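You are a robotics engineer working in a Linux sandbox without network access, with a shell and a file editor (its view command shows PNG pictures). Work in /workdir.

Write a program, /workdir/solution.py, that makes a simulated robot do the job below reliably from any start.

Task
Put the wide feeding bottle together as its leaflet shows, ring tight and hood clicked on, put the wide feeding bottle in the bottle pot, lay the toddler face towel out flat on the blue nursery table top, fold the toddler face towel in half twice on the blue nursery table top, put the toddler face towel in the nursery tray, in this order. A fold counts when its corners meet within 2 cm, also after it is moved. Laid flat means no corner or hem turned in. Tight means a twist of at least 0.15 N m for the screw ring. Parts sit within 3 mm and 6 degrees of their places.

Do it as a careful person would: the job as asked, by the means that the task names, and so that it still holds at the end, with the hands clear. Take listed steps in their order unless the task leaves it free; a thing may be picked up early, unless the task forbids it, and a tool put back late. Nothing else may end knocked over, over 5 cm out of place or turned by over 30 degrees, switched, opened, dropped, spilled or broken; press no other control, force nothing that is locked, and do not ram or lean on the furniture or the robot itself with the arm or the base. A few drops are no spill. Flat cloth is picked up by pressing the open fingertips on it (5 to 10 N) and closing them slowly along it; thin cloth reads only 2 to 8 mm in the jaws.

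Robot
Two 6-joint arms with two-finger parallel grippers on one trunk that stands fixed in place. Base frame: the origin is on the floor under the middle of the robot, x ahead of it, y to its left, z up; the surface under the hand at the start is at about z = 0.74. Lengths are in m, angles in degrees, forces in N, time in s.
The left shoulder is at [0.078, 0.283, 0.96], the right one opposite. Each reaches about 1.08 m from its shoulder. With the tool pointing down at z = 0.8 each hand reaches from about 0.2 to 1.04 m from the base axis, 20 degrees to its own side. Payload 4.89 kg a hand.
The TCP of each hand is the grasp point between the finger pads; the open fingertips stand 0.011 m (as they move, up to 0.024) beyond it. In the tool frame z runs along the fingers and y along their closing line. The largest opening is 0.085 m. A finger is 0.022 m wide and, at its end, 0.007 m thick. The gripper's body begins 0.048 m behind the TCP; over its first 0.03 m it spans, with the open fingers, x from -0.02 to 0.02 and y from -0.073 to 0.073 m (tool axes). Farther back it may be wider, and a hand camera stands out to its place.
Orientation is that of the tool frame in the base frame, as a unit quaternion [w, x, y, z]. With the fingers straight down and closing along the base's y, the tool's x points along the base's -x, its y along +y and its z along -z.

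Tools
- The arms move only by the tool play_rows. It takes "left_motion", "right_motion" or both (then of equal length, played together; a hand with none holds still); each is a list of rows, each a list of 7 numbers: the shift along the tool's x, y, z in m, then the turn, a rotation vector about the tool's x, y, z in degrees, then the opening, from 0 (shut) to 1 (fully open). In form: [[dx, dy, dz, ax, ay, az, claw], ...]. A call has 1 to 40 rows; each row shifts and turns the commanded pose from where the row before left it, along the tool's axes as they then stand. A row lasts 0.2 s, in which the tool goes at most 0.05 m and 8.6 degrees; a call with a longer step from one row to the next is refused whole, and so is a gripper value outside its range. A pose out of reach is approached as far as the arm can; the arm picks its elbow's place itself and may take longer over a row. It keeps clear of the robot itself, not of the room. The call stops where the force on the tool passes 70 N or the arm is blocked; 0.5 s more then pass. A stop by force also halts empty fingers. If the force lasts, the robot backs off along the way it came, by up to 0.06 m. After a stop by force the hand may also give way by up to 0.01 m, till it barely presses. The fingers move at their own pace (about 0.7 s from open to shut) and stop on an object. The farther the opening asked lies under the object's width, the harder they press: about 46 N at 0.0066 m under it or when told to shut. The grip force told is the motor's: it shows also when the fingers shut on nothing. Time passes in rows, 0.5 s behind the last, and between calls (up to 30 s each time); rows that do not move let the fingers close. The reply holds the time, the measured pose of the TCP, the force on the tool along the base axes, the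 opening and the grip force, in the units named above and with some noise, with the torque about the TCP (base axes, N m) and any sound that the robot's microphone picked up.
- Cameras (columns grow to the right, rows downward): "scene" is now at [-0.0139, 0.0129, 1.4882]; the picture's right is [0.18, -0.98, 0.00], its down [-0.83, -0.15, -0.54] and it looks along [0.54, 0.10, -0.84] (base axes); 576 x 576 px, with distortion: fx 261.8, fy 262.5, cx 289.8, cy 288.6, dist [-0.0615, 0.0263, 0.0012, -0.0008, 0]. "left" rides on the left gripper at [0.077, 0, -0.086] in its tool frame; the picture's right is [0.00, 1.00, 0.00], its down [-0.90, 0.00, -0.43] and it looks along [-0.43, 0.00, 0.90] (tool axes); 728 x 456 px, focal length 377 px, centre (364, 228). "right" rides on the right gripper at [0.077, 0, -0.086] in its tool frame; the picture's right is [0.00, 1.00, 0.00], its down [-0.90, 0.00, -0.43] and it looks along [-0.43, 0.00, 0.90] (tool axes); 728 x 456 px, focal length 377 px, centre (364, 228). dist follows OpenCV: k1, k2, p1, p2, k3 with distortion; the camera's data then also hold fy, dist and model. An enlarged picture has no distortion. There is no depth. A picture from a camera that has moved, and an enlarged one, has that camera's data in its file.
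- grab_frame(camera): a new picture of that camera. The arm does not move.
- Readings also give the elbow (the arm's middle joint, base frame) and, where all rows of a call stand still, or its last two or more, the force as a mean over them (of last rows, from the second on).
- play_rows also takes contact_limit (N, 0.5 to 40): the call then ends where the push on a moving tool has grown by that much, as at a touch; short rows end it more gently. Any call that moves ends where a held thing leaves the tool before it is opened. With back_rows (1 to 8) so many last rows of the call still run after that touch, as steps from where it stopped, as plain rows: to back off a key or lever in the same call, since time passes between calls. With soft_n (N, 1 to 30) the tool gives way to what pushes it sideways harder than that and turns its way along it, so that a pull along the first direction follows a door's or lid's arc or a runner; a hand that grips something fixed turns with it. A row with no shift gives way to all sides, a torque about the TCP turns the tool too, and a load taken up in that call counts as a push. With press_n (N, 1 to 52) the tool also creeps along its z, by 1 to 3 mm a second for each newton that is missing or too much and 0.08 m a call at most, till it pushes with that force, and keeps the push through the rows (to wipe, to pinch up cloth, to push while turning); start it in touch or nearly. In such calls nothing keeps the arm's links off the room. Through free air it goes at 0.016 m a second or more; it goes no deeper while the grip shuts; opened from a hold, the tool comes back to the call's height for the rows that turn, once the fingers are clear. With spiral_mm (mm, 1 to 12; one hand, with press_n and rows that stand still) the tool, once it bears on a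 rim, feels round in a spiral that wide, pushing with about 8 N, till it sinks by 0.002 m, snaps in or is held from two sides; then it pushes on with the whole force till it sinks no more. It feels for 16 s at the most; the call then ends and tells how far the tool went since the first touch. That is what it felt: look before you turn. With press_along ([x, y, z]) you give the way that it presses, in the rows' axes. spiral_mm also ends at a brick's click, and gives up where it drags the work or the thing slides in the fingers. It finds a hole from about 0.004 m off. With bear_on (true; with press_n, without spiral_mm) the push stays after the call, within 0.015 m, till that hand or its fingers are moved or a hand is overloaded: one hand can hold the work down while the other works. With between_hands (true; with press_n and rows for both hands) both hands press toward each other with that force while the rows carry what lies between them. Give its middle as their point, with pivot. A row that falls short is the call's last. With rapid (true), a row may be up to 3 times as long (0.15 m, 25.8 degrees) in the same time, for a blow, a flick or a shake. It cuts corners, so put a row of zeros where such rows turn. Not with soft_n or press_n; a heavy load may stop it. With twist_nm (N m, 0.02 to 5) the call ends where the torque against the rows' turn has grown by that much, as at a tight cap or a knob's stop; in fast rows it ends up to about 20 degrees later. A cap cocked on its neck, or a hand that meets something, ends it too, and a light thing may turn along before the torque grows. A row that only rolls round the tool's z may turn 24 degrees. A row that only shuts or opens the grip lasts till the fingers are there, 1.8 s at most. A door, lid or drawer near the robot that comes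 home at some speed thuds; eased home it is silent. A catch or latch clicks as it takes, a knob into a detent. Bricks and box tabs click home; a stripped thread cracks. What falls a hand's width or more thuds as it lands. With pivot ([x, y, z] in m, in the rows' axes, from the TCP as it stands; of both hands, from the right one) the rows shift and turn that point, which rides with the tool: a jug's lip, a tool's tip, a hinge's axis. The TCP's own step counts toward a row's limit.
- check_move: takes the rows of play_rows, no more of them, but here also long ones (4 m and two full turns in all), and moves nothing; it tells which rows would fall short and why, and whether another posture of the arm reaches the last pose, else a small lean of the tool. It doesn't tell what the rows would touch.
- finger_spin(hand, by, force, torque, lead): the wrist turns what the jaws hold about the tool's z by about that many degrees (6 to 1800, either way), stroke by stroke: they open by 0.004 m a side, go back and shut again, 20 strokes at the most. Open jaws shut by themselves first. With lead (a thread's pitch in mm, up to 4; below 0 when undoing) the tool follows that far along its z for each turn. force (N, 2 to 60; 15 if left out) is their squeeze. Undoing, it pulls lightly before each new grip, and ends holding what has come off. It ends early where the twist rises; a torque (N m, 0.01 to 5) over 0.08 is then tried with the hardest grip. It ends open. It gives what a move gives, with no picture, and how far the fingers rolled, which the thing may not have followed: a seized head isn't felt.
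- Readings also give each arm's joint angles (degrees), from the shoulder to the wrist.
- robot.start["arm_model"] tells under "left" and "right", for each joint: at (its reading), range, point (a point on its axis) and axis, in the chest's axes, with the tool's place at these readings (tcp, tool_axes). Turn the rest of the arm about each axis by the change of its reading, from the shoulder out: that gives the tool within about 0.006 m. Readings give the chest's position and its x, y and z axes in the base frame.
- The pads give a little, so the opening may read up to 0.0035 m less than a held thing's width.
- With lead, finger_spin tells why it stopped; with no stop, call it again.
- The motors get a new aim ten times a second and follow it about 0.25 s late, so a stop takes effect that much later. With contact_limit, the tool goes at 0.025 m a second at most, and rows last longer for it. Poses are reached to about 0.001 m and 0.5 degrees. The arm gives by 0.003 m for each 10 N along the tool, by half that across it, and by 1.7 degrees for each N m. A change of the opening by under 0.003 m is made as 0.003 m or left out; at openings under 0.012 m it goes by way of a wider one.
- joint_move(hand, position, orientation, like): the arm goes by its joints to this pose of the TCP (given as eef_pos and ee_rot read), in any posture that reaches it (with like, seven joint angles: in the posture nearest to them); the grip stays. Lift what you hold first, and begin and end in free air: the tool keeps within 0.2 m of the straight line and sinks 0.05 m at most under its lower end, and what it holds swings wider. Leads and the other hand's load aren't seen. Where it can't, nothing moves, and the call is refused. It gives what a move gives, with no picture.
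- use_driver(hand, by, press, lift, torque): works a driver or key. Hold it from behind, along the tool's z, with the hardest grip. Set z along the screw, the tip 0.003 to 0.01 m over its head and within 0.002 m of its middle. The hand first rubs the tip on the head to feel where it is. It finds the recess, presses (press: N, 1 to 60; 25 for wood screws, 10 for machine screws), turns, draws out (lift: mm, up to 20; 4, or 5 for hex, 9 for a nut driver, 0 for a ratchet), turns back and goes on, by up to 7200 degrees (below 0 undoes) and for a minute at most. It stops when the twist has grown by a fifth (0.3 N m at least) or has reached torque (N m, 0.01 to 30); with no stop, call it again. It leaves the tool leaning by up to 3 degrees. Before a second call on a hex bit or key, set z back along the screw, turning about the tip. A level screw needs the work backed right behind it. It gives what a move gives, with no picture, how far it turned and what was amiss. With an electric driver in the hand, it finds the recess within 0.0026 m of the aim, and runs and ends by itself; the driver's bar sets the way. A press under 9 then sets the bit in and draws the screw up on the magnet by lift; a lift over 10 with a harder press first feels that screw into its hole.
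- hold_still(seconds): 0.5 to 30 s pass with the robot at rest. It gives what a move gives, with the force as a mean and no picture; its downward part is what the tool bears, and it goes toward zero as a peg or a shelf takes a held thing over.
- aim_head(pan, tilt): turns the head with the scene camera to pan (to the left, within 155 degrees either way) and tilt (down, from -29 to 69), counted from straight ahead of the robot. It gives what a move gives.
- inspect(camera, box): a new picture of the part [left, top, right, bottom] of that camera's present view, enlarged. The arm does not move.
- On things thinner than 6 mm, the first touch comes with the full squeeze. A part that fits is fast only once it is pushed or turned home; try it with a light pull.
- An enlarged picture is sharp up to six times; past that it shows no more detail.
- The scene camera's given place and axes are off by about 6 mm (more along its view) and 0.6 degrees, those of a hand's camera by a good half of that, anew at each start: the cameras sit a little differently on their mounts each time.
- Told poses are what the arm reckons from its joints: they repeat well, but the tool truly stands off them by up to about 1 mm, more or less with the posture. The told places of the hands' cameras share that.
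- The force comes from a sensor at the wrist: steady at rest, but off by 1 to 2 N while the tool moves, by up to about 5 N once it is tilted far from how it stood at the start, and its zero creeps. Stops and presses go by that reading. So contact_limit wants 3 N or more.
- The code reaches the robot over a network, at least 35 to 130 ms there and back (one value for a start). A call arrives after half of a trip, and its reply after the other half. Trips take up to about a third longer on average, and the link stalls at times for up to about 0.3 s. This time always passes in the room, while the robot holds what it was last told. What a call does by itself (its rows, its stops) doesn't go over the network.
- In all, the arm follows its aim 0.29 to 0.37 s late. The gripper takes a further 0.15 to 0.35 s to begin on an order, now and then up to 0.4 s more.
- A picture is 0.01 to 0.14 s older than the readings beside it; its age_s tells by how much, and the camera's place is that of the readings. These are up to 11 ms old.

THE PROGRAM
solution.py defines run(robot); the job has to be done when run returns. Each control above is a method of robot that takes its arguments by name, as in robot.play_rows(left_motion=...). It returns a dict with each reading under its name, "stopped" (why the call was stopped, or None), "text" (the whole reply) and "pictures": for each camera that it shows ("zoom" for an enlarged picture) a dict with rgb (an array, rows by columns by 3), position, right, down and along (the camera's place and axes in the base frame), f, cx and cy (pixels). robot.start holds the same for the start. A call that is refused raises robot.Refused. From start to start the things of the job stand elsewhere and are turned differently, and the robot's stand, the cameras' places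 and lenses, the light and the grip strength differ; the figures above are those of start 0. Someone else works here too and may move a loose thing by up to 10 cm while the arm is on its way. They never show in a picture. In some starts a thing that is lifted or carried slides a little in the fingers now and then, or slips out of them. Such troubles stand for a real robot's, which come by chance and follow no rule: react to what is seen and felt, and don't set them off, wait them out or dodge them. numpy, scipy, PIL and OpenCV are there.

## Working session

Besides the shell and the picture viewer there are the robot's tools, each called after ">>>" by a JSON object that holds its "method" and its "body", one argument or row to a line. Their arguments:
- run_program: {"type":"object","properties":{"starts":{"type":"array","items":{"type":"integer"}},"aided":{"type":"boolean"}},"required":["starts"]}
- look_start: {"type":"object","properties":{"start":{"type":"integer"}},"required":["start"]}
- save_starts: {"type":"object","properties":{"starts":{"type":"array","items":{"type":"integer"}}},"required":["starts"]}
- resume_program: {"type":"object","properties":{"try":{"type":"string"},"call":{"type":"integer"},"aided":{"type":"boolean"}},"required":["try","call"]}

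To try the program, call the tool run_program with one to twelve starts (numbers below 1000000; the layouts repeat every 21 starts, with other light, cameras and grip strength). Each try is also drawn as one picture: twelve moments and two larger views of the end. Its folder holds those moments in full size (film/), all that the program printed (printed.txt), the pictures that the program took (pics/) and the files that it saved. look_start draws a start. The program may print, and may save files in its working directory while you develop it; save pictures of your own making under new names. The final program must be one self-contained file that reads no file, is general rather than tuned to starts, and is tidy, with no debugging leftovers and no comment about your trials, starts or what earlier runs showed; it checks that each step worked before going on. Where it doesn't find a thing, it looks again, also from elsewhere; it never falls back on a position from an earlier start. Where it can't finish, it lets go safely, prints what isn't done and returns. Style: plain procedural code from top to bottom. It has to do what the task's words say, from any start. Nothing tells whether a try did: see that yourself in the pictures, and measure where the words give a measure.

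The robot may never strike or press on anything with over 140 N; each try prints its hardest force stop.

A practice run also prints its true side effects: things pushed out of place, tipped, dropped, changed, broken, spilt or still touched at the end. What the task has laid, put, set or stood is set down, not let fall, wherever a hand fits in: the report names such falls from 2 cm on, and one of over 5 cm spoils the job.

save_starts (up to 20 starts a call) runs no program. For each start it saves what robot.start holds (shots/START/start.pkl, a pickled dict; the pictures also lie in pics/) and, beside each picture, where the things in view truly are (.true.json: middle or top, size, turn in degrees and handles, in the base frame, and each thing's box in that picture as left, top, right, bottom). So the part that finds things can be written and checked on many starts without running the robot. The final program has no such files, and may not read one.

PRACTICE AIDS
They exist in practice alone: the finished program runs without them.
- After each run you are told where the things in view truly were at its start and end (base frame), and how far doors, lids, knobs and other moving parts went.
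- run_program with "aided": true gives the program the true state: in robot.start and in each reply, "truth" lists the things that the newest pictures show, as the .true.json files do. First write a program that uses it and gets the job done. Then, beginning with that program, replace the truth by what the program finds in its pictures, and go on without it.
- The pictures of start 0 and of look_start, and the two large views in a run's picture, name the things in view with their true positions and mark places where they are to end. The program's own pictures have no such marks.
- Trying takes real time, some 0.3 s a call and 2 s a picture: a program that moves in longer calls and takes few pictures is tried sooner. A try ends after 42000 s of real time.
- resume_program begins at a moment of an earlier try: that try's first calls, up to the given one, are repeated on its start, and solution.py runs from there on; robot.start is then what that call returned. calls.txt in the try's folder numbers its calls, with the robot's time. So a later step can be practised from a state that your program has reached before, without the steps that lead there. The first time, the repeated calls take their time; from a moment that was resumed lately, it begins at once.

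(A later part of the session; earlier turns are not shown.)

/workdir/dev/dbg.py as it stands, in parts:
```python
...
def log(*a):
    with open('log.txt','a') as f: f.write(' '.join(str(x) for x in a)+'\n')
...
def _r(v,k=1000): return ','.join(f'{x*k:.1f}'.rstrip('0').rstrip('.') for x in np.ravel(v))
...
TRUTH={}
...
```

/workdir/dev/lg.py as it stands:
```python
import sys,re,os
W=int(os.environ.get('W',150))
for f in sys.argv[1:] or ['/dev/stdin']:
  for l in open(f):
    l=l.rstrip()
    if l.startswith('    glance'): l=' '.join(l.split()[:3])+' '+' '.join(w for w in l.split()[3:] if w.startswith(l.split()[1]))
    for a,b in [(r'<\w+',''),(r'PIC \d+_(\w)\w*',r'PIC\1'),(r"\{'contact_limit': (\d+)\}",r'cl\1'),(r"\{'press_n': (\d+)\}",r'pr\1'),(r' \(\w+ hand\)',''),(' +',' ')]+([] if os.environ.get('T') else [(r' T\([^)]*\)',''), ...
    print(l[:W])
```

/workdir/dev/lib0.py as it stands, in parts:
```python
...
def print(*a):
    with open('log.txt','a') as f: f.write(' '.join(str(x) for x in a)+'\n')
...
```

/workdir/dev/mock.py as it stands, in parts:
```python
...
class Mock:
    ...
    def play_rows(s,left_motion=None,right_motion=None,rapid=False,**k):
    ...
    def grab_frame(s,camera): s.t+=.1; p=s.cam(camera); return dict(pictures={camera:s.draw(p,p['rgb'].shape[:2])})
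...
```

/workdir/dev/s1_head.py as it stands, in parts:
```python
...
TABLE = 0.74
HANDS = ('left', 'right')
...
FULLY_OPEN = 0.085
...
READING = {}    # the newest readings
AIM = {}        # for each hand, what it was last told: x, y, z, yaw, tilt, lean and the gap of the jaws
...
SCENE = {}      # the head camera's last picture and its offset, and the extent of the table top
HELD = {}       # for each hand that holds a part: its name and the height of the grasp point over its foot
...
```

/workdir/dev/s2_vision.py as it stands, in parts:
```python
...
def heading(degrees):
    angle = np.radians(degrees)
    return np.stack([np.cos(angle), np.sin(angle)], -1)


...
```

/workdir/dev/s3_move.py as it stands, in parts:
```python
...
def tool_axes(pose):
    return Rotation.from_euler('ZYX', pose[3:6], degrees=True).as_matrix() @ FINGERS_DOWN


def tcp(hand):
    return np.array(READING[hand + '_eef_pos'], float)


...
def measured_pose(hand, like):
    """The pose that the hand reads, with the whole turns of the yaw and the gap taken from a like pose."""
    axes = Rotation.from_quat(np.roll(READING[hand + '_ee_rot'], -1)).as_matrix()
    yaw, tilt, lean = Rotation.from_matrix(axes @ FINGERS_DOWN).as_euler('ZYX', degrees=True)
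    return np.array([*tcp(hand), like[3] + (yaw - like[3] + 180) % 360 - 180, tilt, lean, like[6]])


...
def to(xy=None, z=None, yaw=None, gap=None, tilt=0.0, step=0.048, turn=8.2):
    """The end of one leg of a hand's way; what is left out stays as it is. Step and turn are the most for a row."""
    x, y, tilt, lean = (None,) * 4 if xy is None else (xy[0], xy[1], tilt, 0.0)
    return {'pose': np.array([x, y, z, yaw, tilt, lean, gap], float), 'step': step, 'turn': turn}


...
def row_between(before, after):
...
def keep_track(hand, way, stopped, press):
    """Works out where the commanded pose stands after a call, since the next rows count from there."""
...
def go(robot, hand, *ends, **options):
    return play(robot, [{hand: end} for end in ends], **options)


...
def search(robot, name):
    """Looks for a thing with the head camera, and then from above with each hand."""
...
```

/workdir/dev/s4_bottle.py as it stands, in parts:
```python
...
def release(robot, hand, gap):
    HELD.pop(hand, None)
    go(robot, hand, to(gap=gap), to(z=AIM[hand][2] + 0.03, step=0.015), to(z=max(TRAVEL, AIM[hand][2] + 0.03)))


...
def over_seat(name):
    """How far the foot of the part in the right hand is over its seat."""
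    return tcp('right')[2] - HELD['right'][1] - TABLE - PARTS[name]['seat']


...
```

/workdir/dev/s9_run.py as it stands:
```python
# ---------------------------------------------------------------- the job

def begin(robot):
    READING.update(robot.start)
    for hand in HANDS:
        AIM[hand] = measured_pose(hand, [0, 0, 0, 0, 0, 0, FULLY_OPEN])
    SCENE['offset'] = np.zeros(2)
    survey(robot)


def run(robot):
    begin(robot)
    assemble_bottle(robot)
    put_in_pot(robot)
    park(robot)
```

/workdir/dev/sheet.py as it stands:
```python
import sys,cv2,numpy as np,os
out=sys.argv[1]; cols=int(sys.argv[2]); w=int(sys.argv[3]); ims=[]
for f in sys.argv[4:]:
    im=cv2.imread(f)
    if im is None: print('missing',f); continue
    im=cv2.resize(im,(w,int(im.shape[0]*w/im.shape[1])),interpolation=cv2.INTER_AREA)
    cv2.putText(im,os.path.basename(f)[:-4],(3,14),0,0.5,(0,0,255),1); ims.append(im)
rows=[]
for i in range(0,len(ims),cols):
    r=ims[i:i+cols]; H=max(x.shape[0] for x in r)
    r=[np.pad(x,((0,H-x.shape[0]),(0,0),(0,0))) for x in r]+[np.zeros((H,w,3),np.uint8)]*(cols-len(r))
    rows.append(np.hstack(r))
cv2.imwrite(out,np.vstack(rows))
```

View /tmp/a.png

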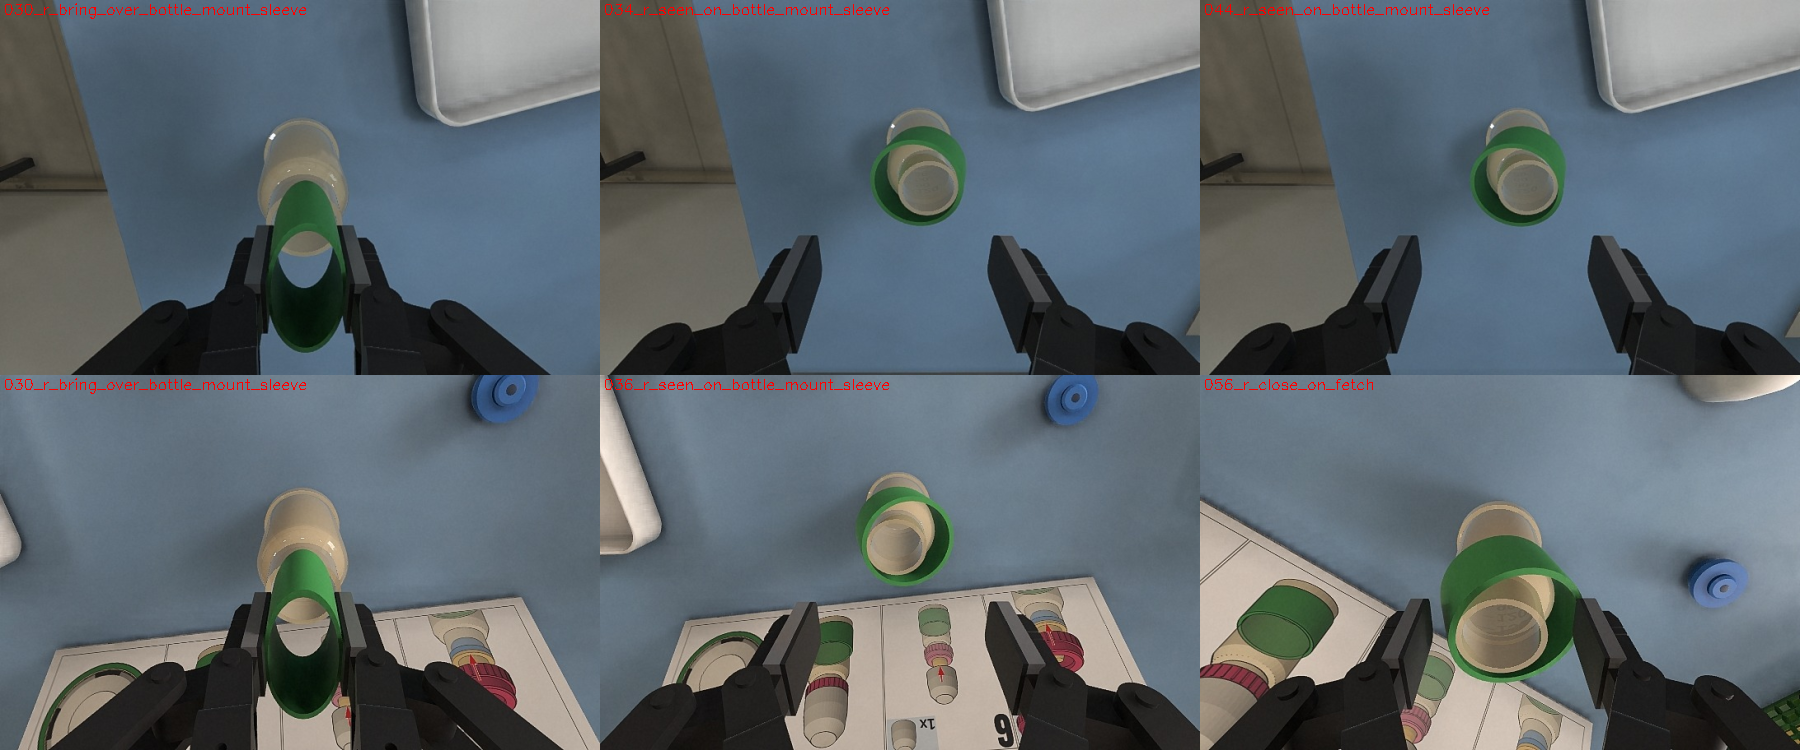

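```bash
cd /workdir && for s in 9 18 6; do echo == $s; grep -B5 -m1 -E "sleeve\([-0-9]+,[-0-9]+,76[0-9]," runs/009_start$s/log.txt | python3 dev/lg.py; done; echo == 0;  sed -n '/^#43 /,$p' runs/009_start0/log.txt | grep -v -E "travel|close_on:54[23]|release|line_up|park|^    glance|PIC [0-9a-z_]*$|set_down:518|close_on:550" | W=110 python3 dev/lg.py | head -150
```

```text
== 9
#56 92s line_up:323 R(706.3,-353.2,851.2) o60.8 F10
#57 94s close_on:550 R(705.3,-351.5,854.4) o41.6 F2 row 1: the held thing left the tool
#58 98s close_on:552 R(705.3,-351.7,854.5) o35.2 F0.9
#59 100s release:494 R(704.9,-351.7,924.1) o60.0 F-0.1
#60 102s park:337 R(449.3,-519.7,1058.8) o60.0 F0.3
#61 PICs bottle(709,-355,792,0) sleeve(709,-355,767,0)
== 18
 find_near bottle 0.63 d(2,1.5)
#55 85s close_on:550 R(481.2,-160.9,850.7) o35.3 F0.5
#56 90s close_on:552 R(481.2,-160.9,850.8) o34.8 F0.6
#57 92s release:494 R(480.3,-160.9,925.7) o60.0 F0.2
#58 93s park:337 R(449.5,-519.5,1060) o60.0 F0.6
#59 PICs sleeve(481,-161,767,0)
== 6
#98 164s line_up:323 R(659.2,83.3,850.7) o60.8 F8
#99 170s close_on:550 R(659.5,83.5,853.3) o42.0 F11.3
#100 174s close_on:552 R(660,82.9,847.1) o0.0 F0.5
#101 177s release:494 R(659.9,82.7,924.3) o60.8 F-0.6
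#102 178s travel:346 R(659.4,82.6,944.4) o60.8 F-0.4
#103 PICr bottle(634,148,768,90) sleeve(637,178,769,90)
== 0
#43 72s close_on:552 R(338.6,109.9,850.2) o35.6 F0.9
 find_near vent 0.90 d(-1,-1)
#51 88s close_on:552 R(542,263.4,772.3) o35.2 F0.4
#52 91s carry:505 R(338.2,109.4,889.5) o35.2 F0.2
#53 PICr vent(338,110,868,0)
 find_near bottle 0.50 d(1.5,0)
#54 92s lower_to_seat:619 R(338.4,109.8,883.2) o35.2 F0.8
#55 95s lower_to_seat:624 R(338.3,109.8,867.1) o35.2 F1.4 cl4 row 8: touch
#57 PICr vent(338,110,843,0)
 find_near vent 0.83 d(0,0.5)
 find_near teat 0.94 d(-2,1.5)
#64 109s close_on:552 R(474.6,199.3,774.2) o16.8 F1
#65 112s carry:505 R(338.1,109.2,900.4) o16.8 F0.7
#66 PICr teat(338,110,886,1)
 find_near bottle 0.50 d(1.5,0)
#68 115s lower_to_seat:619 R(338.9,110.6,903.1) o16.8 F0
#69 117s lower_to_seat:624 R(339.3,110.7,888.1) o16.8 F1.1 cl4 row 8: touch
#71 PICr teat(338,110,870,0)
 find_near teat 0.96 d(-1.5,0)
 find_near bottle 0.49 d(1,-1)
#78 133s close_on:552 R(338.2,110,854) o35.6 F0.5
 find_near ring 0.80 d(-1,-2.5)
#86 149s close_on:552 R(518.7,111.2,762.8) o50.4 F0.9
#87 155s carry:505 R(338.2,109.4,925.4) o50.4 F0.3
#88 PICr ring(338,110,914,0)
 find_near bottle 0.52 d(0,2.5)
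#89 156s lower_to_seat:619 R(338.5,109.5,883.8) o50.4 F1.8
#90 158s lower_to_seat:624 R(338.7,109.9,872.8) o50.4 F1.7 cl4 row 7: touch
#91 160s lower_to_seat:629 R(338.8,110.4,871.9) o50.4 F8.9 pr10
#92 161s lower_to_seat:632 R(337.4,109.9,876.4) o50.4 F0.2
#94 164s lower_to_seat:624 R(340.2,109.8,875.5) o50.4 F0 cl4 row 3: touch
#95 165s lower_to_seat:629 R(339.9,109.8,874.5) o50.4 F9.4 pr10
#96 167s lower_to_seat:632 R(340,110,879.3) o50.4 F-0.7
#99 170s lower_to_seat:624 R(337.1,110.4,875.1) o50.4 F1 cl4 row 4: touch
#100 172s lower_to_seat:629 R(337.3,110.5,874.8) o50.4 F10.4 pr10
#101 173s lower_to_seat:632 R(337.3,110.4,878.7) o50.4 F0
#103 176s lower_to_seat:624 R(338.3,111.7,875.1) o50.4 F0.1 cl4 row 4: touch
#104 177s lower_to_seat:629 R(338.1,111.8,873.3) o50.4 F8.3 pr10
#105 179s lower_to_seat:632 R(337.6,111.3,878.5) o50.0 F-0.6
#107 181s lower_to_seat:624 R(338.3,109.2,876.6) o50.0 F0.3 cl4 row 3: touch
#108 183s lower_to_seat:629 R(339,109.8,874.6) o50.0 F8.2 pr10
#109 184s lower_to_seat:632 R(338.7,108.7,879.5) o50.0 F-0.4
#111 187s lower_to_seat:624 R(339.8,112,875.2) o50.0 F0.8 cl4 row 4: touch
#112 188s lower_to_seat:629 R(340,111.7,874.5) o50.0 F9.7 pr10
#113 190s lower_to_seat:632 R(339.9,111.8,879.2) o50.0 F-0.5
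#115 192s lower_to_seat:624 R(336.6,108.4,875.2) o50.0 F1.1 cl4 row 4: touch
#116 194s lower_to_seat:629 R(336.8,108.9,874.7) o50.0 F9.2 pr10
#117 195s lower_to_seat:632 R(336.8,108.7,879) o50.0 F0.1
#120 199s lower_to_seat:624 R(337.2,112,875.2) o50.0 F0 cl4 row 4: touch
#121 200s lower_to_seat:629 R(337.7,112.3,874.3) o50.0 F8.7 pr10
#122 202s lower_to_seat:632 R(337.3,112,879.6) o50.0 F-0.4
#124 204s lower_to_seat:624 R(340,109,875.2) o50.0 F0.8 cl4 row 4: touch
#125 206s lower_to_seat:629 R(340,108.9,874) o50.0 F9.2 pr10
#126 207s lower_to_seat:632 R(339.9,108.9,879.2) o50.0 F-0.1
#127 209s take_back:651 R(339.4,108,926.1) o50.0 F-0.1
#128 212s carry:505 R(499.7,80,925.3) o50.0 F0.3
#130 216s set_down:519 R(499.8,79.8,763) o50.0 F0.5 cl4 row 5: touch
#133 PICr ring(499,80,751,0)
 find_near bottle 0.49 d(1,-1)
#138 231s close_on:552 R(338.7,109.4,854.2) o35.6 F0.4
 find_near ring 0.78 d(-2,-2.5)
#147 248s close_on:552 R(499.6,80.5,762.2) o50.0 F1.3
#148 254s carry:505 R(338.3,109,924.7) o50.0 F0.3
#149 PICr ring(338,109,914,0)
 find_near bottle 0.52 d(-0.5,3)
#150 256s lower_to_seat:619 R(338.3,109.2,883.1) o50.0 F0.8
#151 257s lower_to_seat:624 R(338.6,109.4,874.3) o50.0 F1 cl4 row 6: touch
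#152 259s lower_to_seat:629 R(339,109.2,873.8) o50.0 F9 pr10
#153 260s lower_to_seat:632 R(338.1,108.9,878.8) o50.0 F-0.1
#155 263s lower_to_seat:624 R(340.1,109.7,872) o50.0 F0.9 cl4 row 5: touch
#156 264s lower_to_seat:629 R(340.2,109.9,871.3) o50.0 F8.4 pr10
#157 266s lower_to_seat:632 R(340.2,109.7,875.9) o50.0 F-0.3
#159 268s lower_to_seat:624 R(337.8,109.4,874.9) o50.0 F1.1 cl4 row 3: touch
#160 270s lower_to_seat:629 R(338,109.5,874.2) o50.0 F9.4 pr10
#161 271s lower_to_seat:632 R(337.6,109.2,879.3) o50.0 F-0.1
#163 274s lower_to_seat:624 R(339,110.7,872.1) o50.0 F1.6 cl4 row 5: touch
#164 275s lower_to_seat:629 R(339.6,110.8,871.3) o50.0 F9.4 pr10
#165 277s lower_to_seat:632 R(338.6,110.4,875.7) o50.0 F0.1
#167 279s lower_to_seat:624 R(338.9,108.5,874.2) o50.0 F0.1 cl4 row 3: touch
#168 281s lower_to_seat:629 R(339.1,109.3,872.7) o50.0 F8.2 pr10
#169 282s lower_to_seat:632 R(339.2,108.8,878) o50.0 F0.1
#171 285s lower_to_seat:624 R(340,111,873.3) o50.0 F1.3 cl4 row 4: touch
#172 286s lower_to_seat:629 R(340.4,111.1,872.2) o50.0 F8 pr10
#173 288s lower_to_seat:632 R(340.3,111.1,877.4) o50.0 F0.8
#175 290s lower_to_seat:624 R(336.9,108.4,874.5) o50.0 F1 cl4 row 3: touch
#176 291s lower_to_seat:629 R(337.2,108.4,874) o50.0 F9.5 pr10
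#177 293s lower_to_seat:632 R(336.6,108.2,878.3) o50.0 F-0.2
#179 295s lower_to_seat:624 R(337.5,110.6,874.5) o50.0 F0.5 cl4 row 4: touch
#180 297s lower_to_seat:629 R(338.1,110.6,874) o50.0 F10.7 pr10
#181 298s lower_to_seat:632 R(338.2,110.5,878.6) o50.0 F0.2
#184 302s lower_to_seat:624 R(340.3,108.3,874.5) o50.0 F1 cl4 row 4: touch
#185 303s lower_to_seat:629 R(340.5,108.7,873.5) o50.0 F10.1 pr10
#186 305s lower_to_seat:632 R(340.4,108.6,878.3) o50.0 F-0.6
#187 306s take_back:651 R(340.4,107.9,925.1) o50.0 F-0.3
#188 310s carry:505 R(499.7,139.9,924.7) o50.0 F0.7
#190 314s set_down:519 R(500.1,140.1,762.4) o50.0 F1.1 cl4 row 5: touch
#193 PICr teat(340,111,870,0) ring(499,141,751,0)
 find_near bottle 0.48 d(0,-0.5)
#198 329s close_on:552 R(339.6,109.4,854.4) o35.6 F1.1
 find_near ring 0.77 d(-1,-2.5)
#207 346s close_on:552 R(499.5,141.5,762) o50.4 F0.6
#208 352s carry:505 R(339,108.1,924.7) o50.4 F0.8
#209 PICr ring(339,108,914,0)
 find_near bottle 0.52 d(-1,3)
#211 354s lower_to_seat:619 R(340.4,109.6,883.4) o50.4 F1
#212 357s lower_to_seat:624 R(340,109.4,862) o50.4 F1.8 cl4 row 9: touch
#213 360s start_ring:700 R(340.7,110.1,860.1) o50.4 F8.1 pr8
#214 PICr vent(340,111,843,0) ring(340,111,849,0)
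 find_near sleeve 0.49 d(0,0.5)
#215 362s start_ring:703 R(340.4,110,881) o50.4 F-0.8
#216 PICr bottle(340,110,813,0) sleeve(340,111,788,0) vent(340,110,864,0) teat(340,110,891,0) ring(340,111,870
 find_near sleeve 0.48 d(0,0.5)
#217 365s tighten_ring:721 R(551.5,-50,1039) o50.4 F0.7
#218 368s tighten_ring:724 L(510.9,92.5,1045.5) o85.2 F3
#219 372s tighten_ring:725 L(550,-50.2,979.4) o48.8 F2.7
#220 378s tighten_ring:730 R(550.7,-49.8,1039.4) o48.8 F0.8
#221 383s tighten_ring:731 R(550.3,-49.7,1037.3) o48.8 F1.5 {'twist_nm': 0.25}
#222 388s tighten_ring:730 R(550.8,-50.2,1037.4) o48.8 F1.3
#223 393s tighten_ring:731 R(550.3,-48.9,1035.2) o48.8 F1.5 {'twist_nm': 0.25}
#224 399s tighten_ring:730 R(550.9,-49.7,1035.4) o48.8 F3.9
#225 401s tighten_ring:731 R(549.6,-50.2,1034.9) o48.8 F0.9 {'twist_nm': 0.25} row 8: the torque grew by the a
#226 404s tighten_ring:737 L(512.9,93.4,1045.3) o85.2 F2.2
#228 410s tighten_ring:739 R(338.4,108,877.2) o48.8 F0.9
#229 412s tighten_ring:740 R(338.6,108.3,856.6) o48.8 F1.6 cl4 row 8: touch
#231 PICr bottle(339,109,792,0) sleeve(339,109,767,0) vent(339,109,843,0) teat(339,109,870,0) ring(339,109,845
 find_near ring 0.69 d(0,1)
 find_near hood 0.58 d(-7.5,1)
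#238 427s close_on:552 R(423.5,-31.3,774.2) o50.8 F1.1
#239 432s carry:505 R(337.6,107.1,936.5) o50.8 F0.3
#240 PICr hood(337,108,928,0)
 find_near bottle 0.52 d(2,1)
#242 434s lower_to_seat:619 R(338.5,108.4,901.7) o50.8 F0.8
#243 437s lower_to_seat:624 R(338.9,108.5,881.2) o50.8 F1.5 cl4 row 9: touch
#244 438s mount_hood:761 R(339.4,109,879.3) o50.8 F30.1 pr35 heard: snap
#245 439s mount_hood:765 R(338.6,108.1,882.9) o50.8 F-0.7
#246 442s carry:505 R(418.2,-135.5,956.9) o50.8 F-0.5
#247 PICr bottle(418,-136,869,1) sleeve(417,-136,844,0) vent(418,-135,920,1) teat(418,-135,947,1) ring(418,-13
#248 444s put_in_pot:784 R(368.7,-137.9,956.7) o50.8 F-0.3
#249 448s put_in_pot:785 R(368.6,-137.9,884) o50.8 F2.9 cl4 row 17: touch
#250 PICr bottle(368,-139,797,1) sleeve(368,-139,772,1) vent(368,-138,848,1) teat(369,-138,874,1) ring(368,-13
 find_near pot 0.44 d(1.5,0.5)
END wall 1867
```

```bash
cd /workdir && python3 - <<'E'
import re,numpy as np
L=open('runs/009_start0/log.txt').read().split('\n')
prev=None
for l in L:
    m=re.search(r'^#(\d+).*lower_to_seat:(624|629).*R\(([^)]*)\).*F\(([^)]*)\) T\(([^)]*)\)',l)
    if m:
        p,F,T=[np.array([float(x or 0) if x!='-' else 0 for x in g.split(',')]) for g in m.groups()[2:]]
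        if m[2]=='624': prev=(p,F,T)
        else: print(m[1],'off',(prev[0][:2]-[338.4,109.6]).round(1),'z',prev[0][2],p[2],'dF',(F-prev[1]).round(1),'dT',(T-prev[2])[:2],'T',T[:2],'contact at',(np.array([-(T-prev[2])[1],(T-prev[2])[0]])*10/(F-prev[1])[2]).round())
E
cd runs && python3 ../dev/sheet.py /tmp/a.png 3 600 009_start0/088*.jpg 009_start0/133*.jpg 009_start0/214*.jpg 009_start0/231*.jpg 009_start0/234*.jpg 009_start0/237*.jpg 2>&1 | tail -1; ls 009_start0/23*.jpg
```

```text
91 off [0.3 0.3] z 872.8 871.9 dF [0.1 0.  7.2] dT [ 10. -18.] T [ 5. -6.] contact at [25. 14.]
95 off [1.8 0.2] z 875.5 874.5 dF [-1.2 -1.9  9.4] dT [-9. 13.] T [-11.  15.] contact at [-14. -10.]
100 off [-1.3  0.8] z 875.1 874.8 dF [ 0.1 -1.5  9.4] dT [-10.  -6.] T [-14.   4.] contact at [  6. -11.]
104 off [-0.1  2.1] z 875.1 873.3 dF [-0.5  0.6  8.2] dT [-15.  21.] T [-28.  22.] contact at [-26. -18.]
108 off [-0.1 -0.4] z 876.6 874.6 dF [ 0.5 -1.5  7.9] dT [17. -4.] T [0. 5.] contact at [ 5. 22.]
112 off [1.4 2.4] z 875.2 874.5 dF [-1.4 -1.1  8.9] dT [-19.   6.] T [-22.  14.] contact at [ -7. -21.]
116 off [-1.8 -1.2] z 875.2 874.7 dF [ 0.1 -1.5  8.1] dT [ 0. -3.] T [-5.  6.] contact at [4. 0.]
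121 off [-1.2  2.4] z 875.2 874.3 dF [ 0.3 -0.9  8.7] dT [-7. -8.] T [-11.   0.] contact at [ 9. -8.]
125 off [ 1.6 -0.6] z 875.2 874.0 dF [ 0.3 -0.3  8.4] dT [-2. 31.] T [-3. 28.] contact at [-37.  -2.]
152 off [ 0.2 -0.2] z 874.3 873.8 dF [-1.3  0.1  8. ] dT [ 14. -12.] T [ 4. -2.] contact at [15. 18.]
156 off [1.7 0.1] z 872.0 871.3 dF [-1.4 -0.2  7.5] dT [8. 4.] T [ 5. 13.] contact at [-5. 11.]
160 off [-0.6 -0.2] z 874.9 874.2 dF [-0.2 -1.2  8.3] dT [ -8. -15.] T [-22.  -6.] contact at [ 18. -10.]
164 off [0.6 1.1] z 872.1 871.3 dF [ 1.8 -0.4  7.8] dT [-7. -6.] T [-13. -10.] contact at [ 8. -9.]
168 off [ 0.5 -1.1] z 874.2 872.7 dF [-0.1 -1.1  8.1] dT [ 12. -20.] T [ 9. -5.] contact at [25. 15.]
172 off [1.6 1.4] z 873.3 872.2 dF [-0.6 -0.4  6.7] dT [-16.   4.] T [-19.  14.] contact at [ -6. -24.]
176 off [-1.5 -1.2] z 874.5 874.0 dF [-0.1 -0.6  8.5] dT [-17. -10.] T [-17.  -9.] contact at [ 12. -20.]
180 off [-0.9  1. ] z 874.5 874.0 dF [-0.8 -1.3 10.2] dT [-16.  -9.] T [-21.  -6.] contact at [  9. -16.]
185 off [ 1.9 -1.3] z 874.5 873.5 dF [-0.8 -1.   9.1] dT [14. 15.] T [ 7. 22.] contact at [-16.  15.]
missing 009_start0/237*.jpg
009_start0/231_r_seen_on_bottle_tighten_ring.jpg
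009_start0/233_r_glance_close_on.jpg
009_start0/236_r_close_on_fetch.jpg
```

```bash
cd /workdir
cat > dev/x1.py <<'E'

def resume_state(robot,gap):
    READING.update(robot.start)
    for h in HANDS: AIM[h]=measured_pose(h,[0,0,0,0,0,0,FULLY_OPEN])
    AIM['right'][6]=gap
    SCENE['offset']=np.zeros(2)
def pic(robot): robot.grab_frame(camera='right')
def wobble(robot,angle,press,turns=1,n=8):
    hold=HELD['right'][1]; p=AIM['right'].copy(); foot=p[:3]+hold*tool_axes(p)[:,2]; way=[p]
    for a in list(np.arange(0,360*turns+1,360/n))+[None]:
        q=p.copy(); q[4:6]=(0,0) if a is None else angle*heading(a); q[:3]=foot-hold*tool_axes(q)[:,2]; way.append(q)
    rows=[row_between(*x) for x in zip(way,way[1:])]; rows.append([0]*7)
    READING.update(robot.play_rows(right_motion=rows,press_n=press)); keep_track('right',way,READING['stopped'],press)
def experiment(robot):
    t=robot.start['time']; R='right'
    if t<56:
        resume_state(robot,0.0); hold=TABLE+0.0247
        go(robot,R,to(z=hold+0.107,step=0.01))
        go(robot,R,to(gap=0.033),to(gap=0.038),to(gap=0.042),to(gap=0.046),to(z=hold+0.082,step=0.005),contact_limit=4); pic(robot)
        z=hold+0.082
        go(robot,R,*[to(z=z-0.003*(i+1),gap=g,yaw=-8*(i+1)) for i,g in enumerate((0.050,0.053,0.056,0.059))],contact_limit=4); pic(robot)
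        go(robot,R,to(z=0.82,gap=0.061,step=0.004),contact_limit=4); pic(robot)
        release(robot,R,0.08); pic(robot)
    elif t<70:
        resume_state(robot,0.07); xy=AIM[R][:2]+[0.001,0.013]
        for yaw in (90,0):
            go(robot,R,to(xy,0.885,yaw,0.085)); go(robot,R,to(z=0.832,step=0.005),contact_limit=4); pic(robot)
            go(robot,R,to(gap=0.066),to(gap=0.060),to(gap=0.056)); pic(robot)
            go(robot,R,to(gap=0.060),to(gap=0.066)); pic(robot)
            go(robot,R,to(gap=0.085),to(z=0.885))
    else:
        resume_state(robot,0.0); HELD[R]=('ring',0.0228); AIM[R][3]=100; AIM[R][4:6]=0
        centre=np.array([0.3394,0.1098]); rng=np.random.default_rng(1); up=0.8795
        for k,m in enumerate(['wob4','roll','wob6','stir','spiral','wob4','roll','wob6','stir','spiral','wob4','wob6','wob4','wob6']):
            go(robot,R,to(z=up,step=0.006)); go(robot,R,to(centre+0.0014*heading(137*k),yaw=100),to()); 
            go(robot,R,to(z=0.858,step=0.003),contact_limit=4); z0=over_seat('ring'); off=tcp(R)[:2]-centre
            if z0>0.006:
                if m=='wob4': wobble(robot,4,4)
                if m=='wob6': wobble(robot,6,6)
                if m=='roll': go(robot,R,to(yaw=160,turn=15),to(yaw=100,turn=15),press_n=3)
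                if m=='stir': c=AIM[R][:2].copy(); go(robot,R,*[to(c+r*heading(a)) for r,a in zip(np.linspace(0.001,0.0025,16),np.arange(16)*45)],to(c),press_n=2)
                if m=='spiral':
                    READING.update(robot.play_rows(right_motion=[[0]*7]*3,press_n=8,spiral_mm=3)); log(READING['text'].split('\n')[-2:]); AIM[R][:3]=tcp(R)-[0,0,0.0035]
                z1=over_seat('ring')
                go(robot,R,to(z=tcp(R)[2]-0.0005),to(z=0.858,step=0.003),contact_limit=5)
            else: z1=z0
            pic(robot); z2=over_seat('ring'); log('RESULT',m,'off',_r(off),'z',_r([z0,z1,z2]))
            if z2<0.006: centre=tcp(R)[:2]
            else: centre=centre*0.5+0.5*(np.array(TRUTH['wide feeding bottle']['centre'][:2])+[0.0007,-0.0003])
E
dev/mk.sh dev/s1_head.py dev/s2_vision.py dev/s3_move.py dev/s4_bottle.py dev/s9_run.py dev/dbg.py dev/x1.py; sed -n '28,34p' runs/009_start9/calls.txt | cut -c1-100; sed -n '89,91p' runs/009_start0/calls.txt | cut -c1-100
```

```text
28 49.2 s play_rows
29 54.5 s play_rows
30 54.7 s grab_frame
31 55.7 s play_rows
32 59.2 s play_rows
33 62.4 s play_rows
34 62.5 s grab_frame
89 156.5 s play_rows
90 158.4 s play_rows
91 159.8 s play_rows
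```

>>> {"method": "resume_program", "body": {
  "try": "009_start9",
  "call": 29,
  "aided": true
}}

```text
start 9: the program ran to its end; ended at 66 s after 9 calls; force stops 0; side effects: none; picture: runs/010_start9/film.png
truly, at the start (base frame, m): wide feeding bottle middle [0.691, -0.013, 0.792], turned 44.0 degrees; grip sleeve middle [0.457, 0.244, 0.756], turned -104.0 degrees; air vent middle [0.654, 0.157, 0.75], turned -111.0 degrees; amber teat middle [0.397, -0.01, 0.76], turned 16.0 degrees; screw ring middle [0.574, 0.181, 0.751], turned -174.0 degrees; teat hood middle [0.571, -0.018, 0.766], turned 88.0 degrees; bottle pot top [0.427, 0.091, 0.744], turned 123.0 degrees; toddler face towel middle [0.529, 0.474, 0.767], its own corners [[0.611, 0.504, 0.777], [0.617, 0.433, 0.749], [0.603, 0.452, 0.765], [0.46, 0.575, 0.747]], 27% lying open; blue nursery table top top [0.655, 0.15, 0.74], turned -90.0 degrees; nursery tray top [0.538, -0.214, 0.744], turned -74.0 degrees; small towel basket middle [0.554, 0.516, 0.762], turned -71.0 degrees; nursery tray middle [0.538, -0.214, 0.757], turned -74.0 degrees; bottle pot middle [0.427, 0.091, 0.77], turned 123.0 degrees; bottle leaflet middle [0.855, 0.197, 0.873], turned -90.0 degrees
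truly, at the end (base frame, m): wide feeding bottle middle [0.698, -0.37, 0.792], turned 90.0 degrees; grip sleeve middle [0.698, -0.37, 0.767], turned -76.0 degrees; air vent middle [0.654, 0.157, 0.75], turned -111.0 degrees; amber teat middle [0.397, -0.01, 0.76], turned 16.0 degrees; screw ring middle [0.574, 0.181, 0.751], turned -174.0 degrees; teat hood middle [0.571, -0.018, 0.766], turned 88.0 degrees; bottle pot top [0.427, 0.091, 0.744], turned 123.0 degrees; toddler face towel middle [0.529, 0.474, 0.767], its own corners [[0.611, 0.504, 0.777], [0.617, 0.433, 0.749], [0.603, 0.452, 0.765], [0.46, 0.575, 0.747]], 27% lying open; blue nursery table top top [0.655, 0.15, 0.74], turned -90.0 degrees; nursery tray top [0.538, -0.214, 0.744], turned -74.0 degrees; nursery tray middle [0.538, -0.214, 0.757], turned -74.0 degrees; small towel basket middle [0.554, 0.516, 0.762], turned -71.0 degrees
```

>>> {"method": "resume_program", "body": {
  "try": "009_start9",
  "call": 33,
  "aided": true
}}

```text
start 9: the program ran to its end; ended at 86 s after 16 calls; force stops 0; side effects: none; picture: runs/011_start9/film.png
truly, at the start (base frame, m): wide feeding bottle middle [0.691, -0.013, 0.792], turned 44.0 degrees; grip sleeve middle [0.457, 0.244, 0.756], turned -104.0 degrees; air vent middle [0.654, 0.157, 0.75], turned -111.0 degrees; amber teat middle [0.397, -0.01, 0.76], turned 16.0 degrees; screw ring middle [0.574, 0.181, 0.751], turned -174.0 degrees; teat hood middle [0.571, -0.018, 0.766], turned 88.0 degrees; bottle pot top [0.427, 0.091, 0.744], turned 123.0 degrees; toddler face towel middle [0.529, 0.474, 0.767], its own corners [[0.611, 0.504, 0.777], [0.617, 0.433, 0.749], [0.603, 0.452, 0.765], [0.46, 0.575,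 0.747]], 27% lying open; blue nursery table top top [0.655, 0.15, 0.74], turned -90.0 degrees; nursery tray top [0.538, -0.214, 0.744], turned -74.0 degrees; small towel basket middle [0.554, 0.516, 0.762], turned -71.0 degrees; nursery tray middle [0.538, -0.214, 0.757], turned -74.0 degrees; bottle pot middle [0.427, 0.091, 0.77], turned 123.0 degrees; bottle leaflet middle [0.855, 0.197, 0.873], turned -90.0 degrees
truly, at the end (base frame, m): wide feeding bottle middle [0.699, -0.354, 0.792], turned 91.0 degrees; grip sleeve middle [0.699, -0.357, 0.824], turned -56.0 degrees; air vent middle [0.654, 0.157, 0.75], turned -111.0 degrees; amber teat middle [0.397, -0.01, 0.76], turned 16.0 degrees; screw ring middle [0.574, 0.181, 0.751], turned -174.0 degrees; teat hood middle [0.571, -0.018, 0.766], turned 88.0 degrees; bottle pot top [0.427, 0.091, 0.744], turned 123.0 degrees; toddler face towel middle [0.529, 0.474, 0.767], its own corners [[0.611, 0.504, 0.777], [0.617, 0.433, 0.749], [0.603, 0.452, 0.765], [0.46, 0.575, 0.747]], 27% lying open; blue nursery table top top [0.655, 0.15, 0.74], turned -90.0 degrees; nursery tray top [0.538, -0.214, 0.744], turned -74.0 degrees; nursery tray middle [0.538, -0.214, 0.757], turned -74.0 degrees; small towel basket middle [0.554, 0.516, 0.762], turned -71.0 degrees
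```

>>> {"method": "resume_program", "body": {
  "try": "009_start0",
  "call": 89,
  "aided": true
}}

```text
start 0: the program ran to its end; ended at 235 s after 60 calls; force stops 0; side effects: feed ring is still touched; picture: runs/012_start0/film.png
truly, at the start (base frame, m): wide feeding bottle middle [0.593, -0.027, 0.792], turned 84.0 degrees; grip sleeve middle [0.658, 0.096, 0.756], turned 127.0 degrees; air vent middle [0.541, 0.263, 0.75], turned -76.0 degrees; amber teat middle [0.475, 0.199, 0.76], turned 114.0 degrees; screw ring middle [0.519, 0.11, 0.751], turned -159.0 degrees; teat hood middle [0.421, -0.03, 0.766], turned 76.0 degrees; bottle pot top [0.368, -0.138, 0.744], turned -108.0 degrees; toddler face towel middle [0.53, 0.475, 0.767], its own corners [[0.61, 0.503, 0.776], [0.62, 0.433, 0.747], [0.601, 0.451, 0.76], [0.464, 0.573, 0.747]], 26% lying open; blue nursery table top top [0.655, 0.15, 0.74], turned -90.0 degrees; nursery tray top [0.592, -0.212, 0.744], turned -98.0 degrees; nursery tray middle [0.592, -0.212, 0.757], turned -98.0 degrees; bottle pot middle [0.368, -0.138, 0.77], turned -108.0 degrees; bottle leaflet middle [0.854, 0.161, 0.873], turned -97.0 degrees; small towel basket middle [0.531, 0.512, 0.762], turned -113.0 degrees
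truly, at the end (base frame, m): wide feeding bottle middle [0.336, 0.11, 0.793], turned 128.0 degrees; grip sleeve middle [0.337, 0.109, 0.768], turned 169.0 degrees; air vent middle [0.337, 0.11, 0.844], turned -82.0 degrees; amber teat middle [0.336, 0.11, 0.87], turned 20.0 degrees; screw ring middle [0.336, 0.11, 0.851], turned -13.0 degrees; teat hood middle [0.421, -0.03, 0.766], turned 76.0 degrees; bottle pot top [0.368, -0.138, 0.744], turned -108.0 degrees; toddler face towel middle [0.53, 0.475, 0.767], its own corners [[0.61, 0.503, 0.776], [0.62, 0.433, 0.747], [0.601, 0.451, 0.76], [0.464, 0.573, 0.747]], 26% lying open; blue nursery table top top [0.655, 0.15, 0.74], turned -90.0 degrees; nursery tray top [0.592, -0.212, 0.744], turned -98.0 degrees; bottle pot middle [0.368, -0.138, 0.77], turned -108.0 degrees; small towel basket middle [0.531, 0.512, 0.762], turned -113.0 degrees; nursery tray middle [0.592, -0.212, 0.757], turned -98.0 degrees
```

```bash
cd /workdir; ls runs dev; grep RESULT runs/012_start0/log.txt; grep "END wall" runs/01*/log.txt
```

```text
dev:
data.py
dbg.py
e1.py
e2.py
e3.py
e4.py
ids.py
kin.py
lg.py
lib0.py
mk.sh
mock.py
s1_head.py
s2_vision.py
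s3_move.py
s4_bottle.py
s9_run.py
sheet.py
x1.py

runs:
003_start0
004_start0
005_start0
005_start12
005_start6
006_start0
007_start0
007_start12
007_start13
007_start15
007_start16
007_start2
007_start3
007_start6
007_start8
008_start0
008_start10
008_start12
008_start13
008_start16
008_start17
008_start18
008_start19
008_start2
008_start20
008_start3
008_start6
009_start0
009_start13
009_start18
009_start3
009_start6
009_start9
010_start9
011_start9
012_start0
RESULT wob4 off 1.1,0.1 z 12.5,5,5.1
RESULT roll off -1.3,0.6 z 12.4,9.8,4.8
RESULT wob6 off 0.1,-1.1 z -0.1,-0.1,-0.1
RESULT stir off 0.6,1.2 z -0,-0,-0
RESULT spiral off -1.8,-0.3 z 0.2,0.2,0.2
RESULT wob4 off 1.2,-0.7 z 0.1,0.1,0.1
RESULT roll off -0.8,1.2 z -0.1,-0.1,-0.1
RESULT wob6 off -0.8,-1.4 z 0.1,0.1,0.1
RESULT stir off 0.7,0.2 z -0,-0,-0
RESULT spiral off -1.5,0.7 z 0.1,0.1,0.1
RESULT wob4 off 0.2,-1 z 0.1,0.1,0.1
RESULT wob6 off -0.1,0.8 z 0.1,0.1,0.1
RESULT wob4 off -1.7,-0.8 z -0,-0,-0
RESULT wob6 off 1,0 z -0,-0,-0
runs/010_start9/log.txt:END wall 160
runs/011_start9/log.txt:END wall 108
runs/012_start0/log.txt:END wall 748
```

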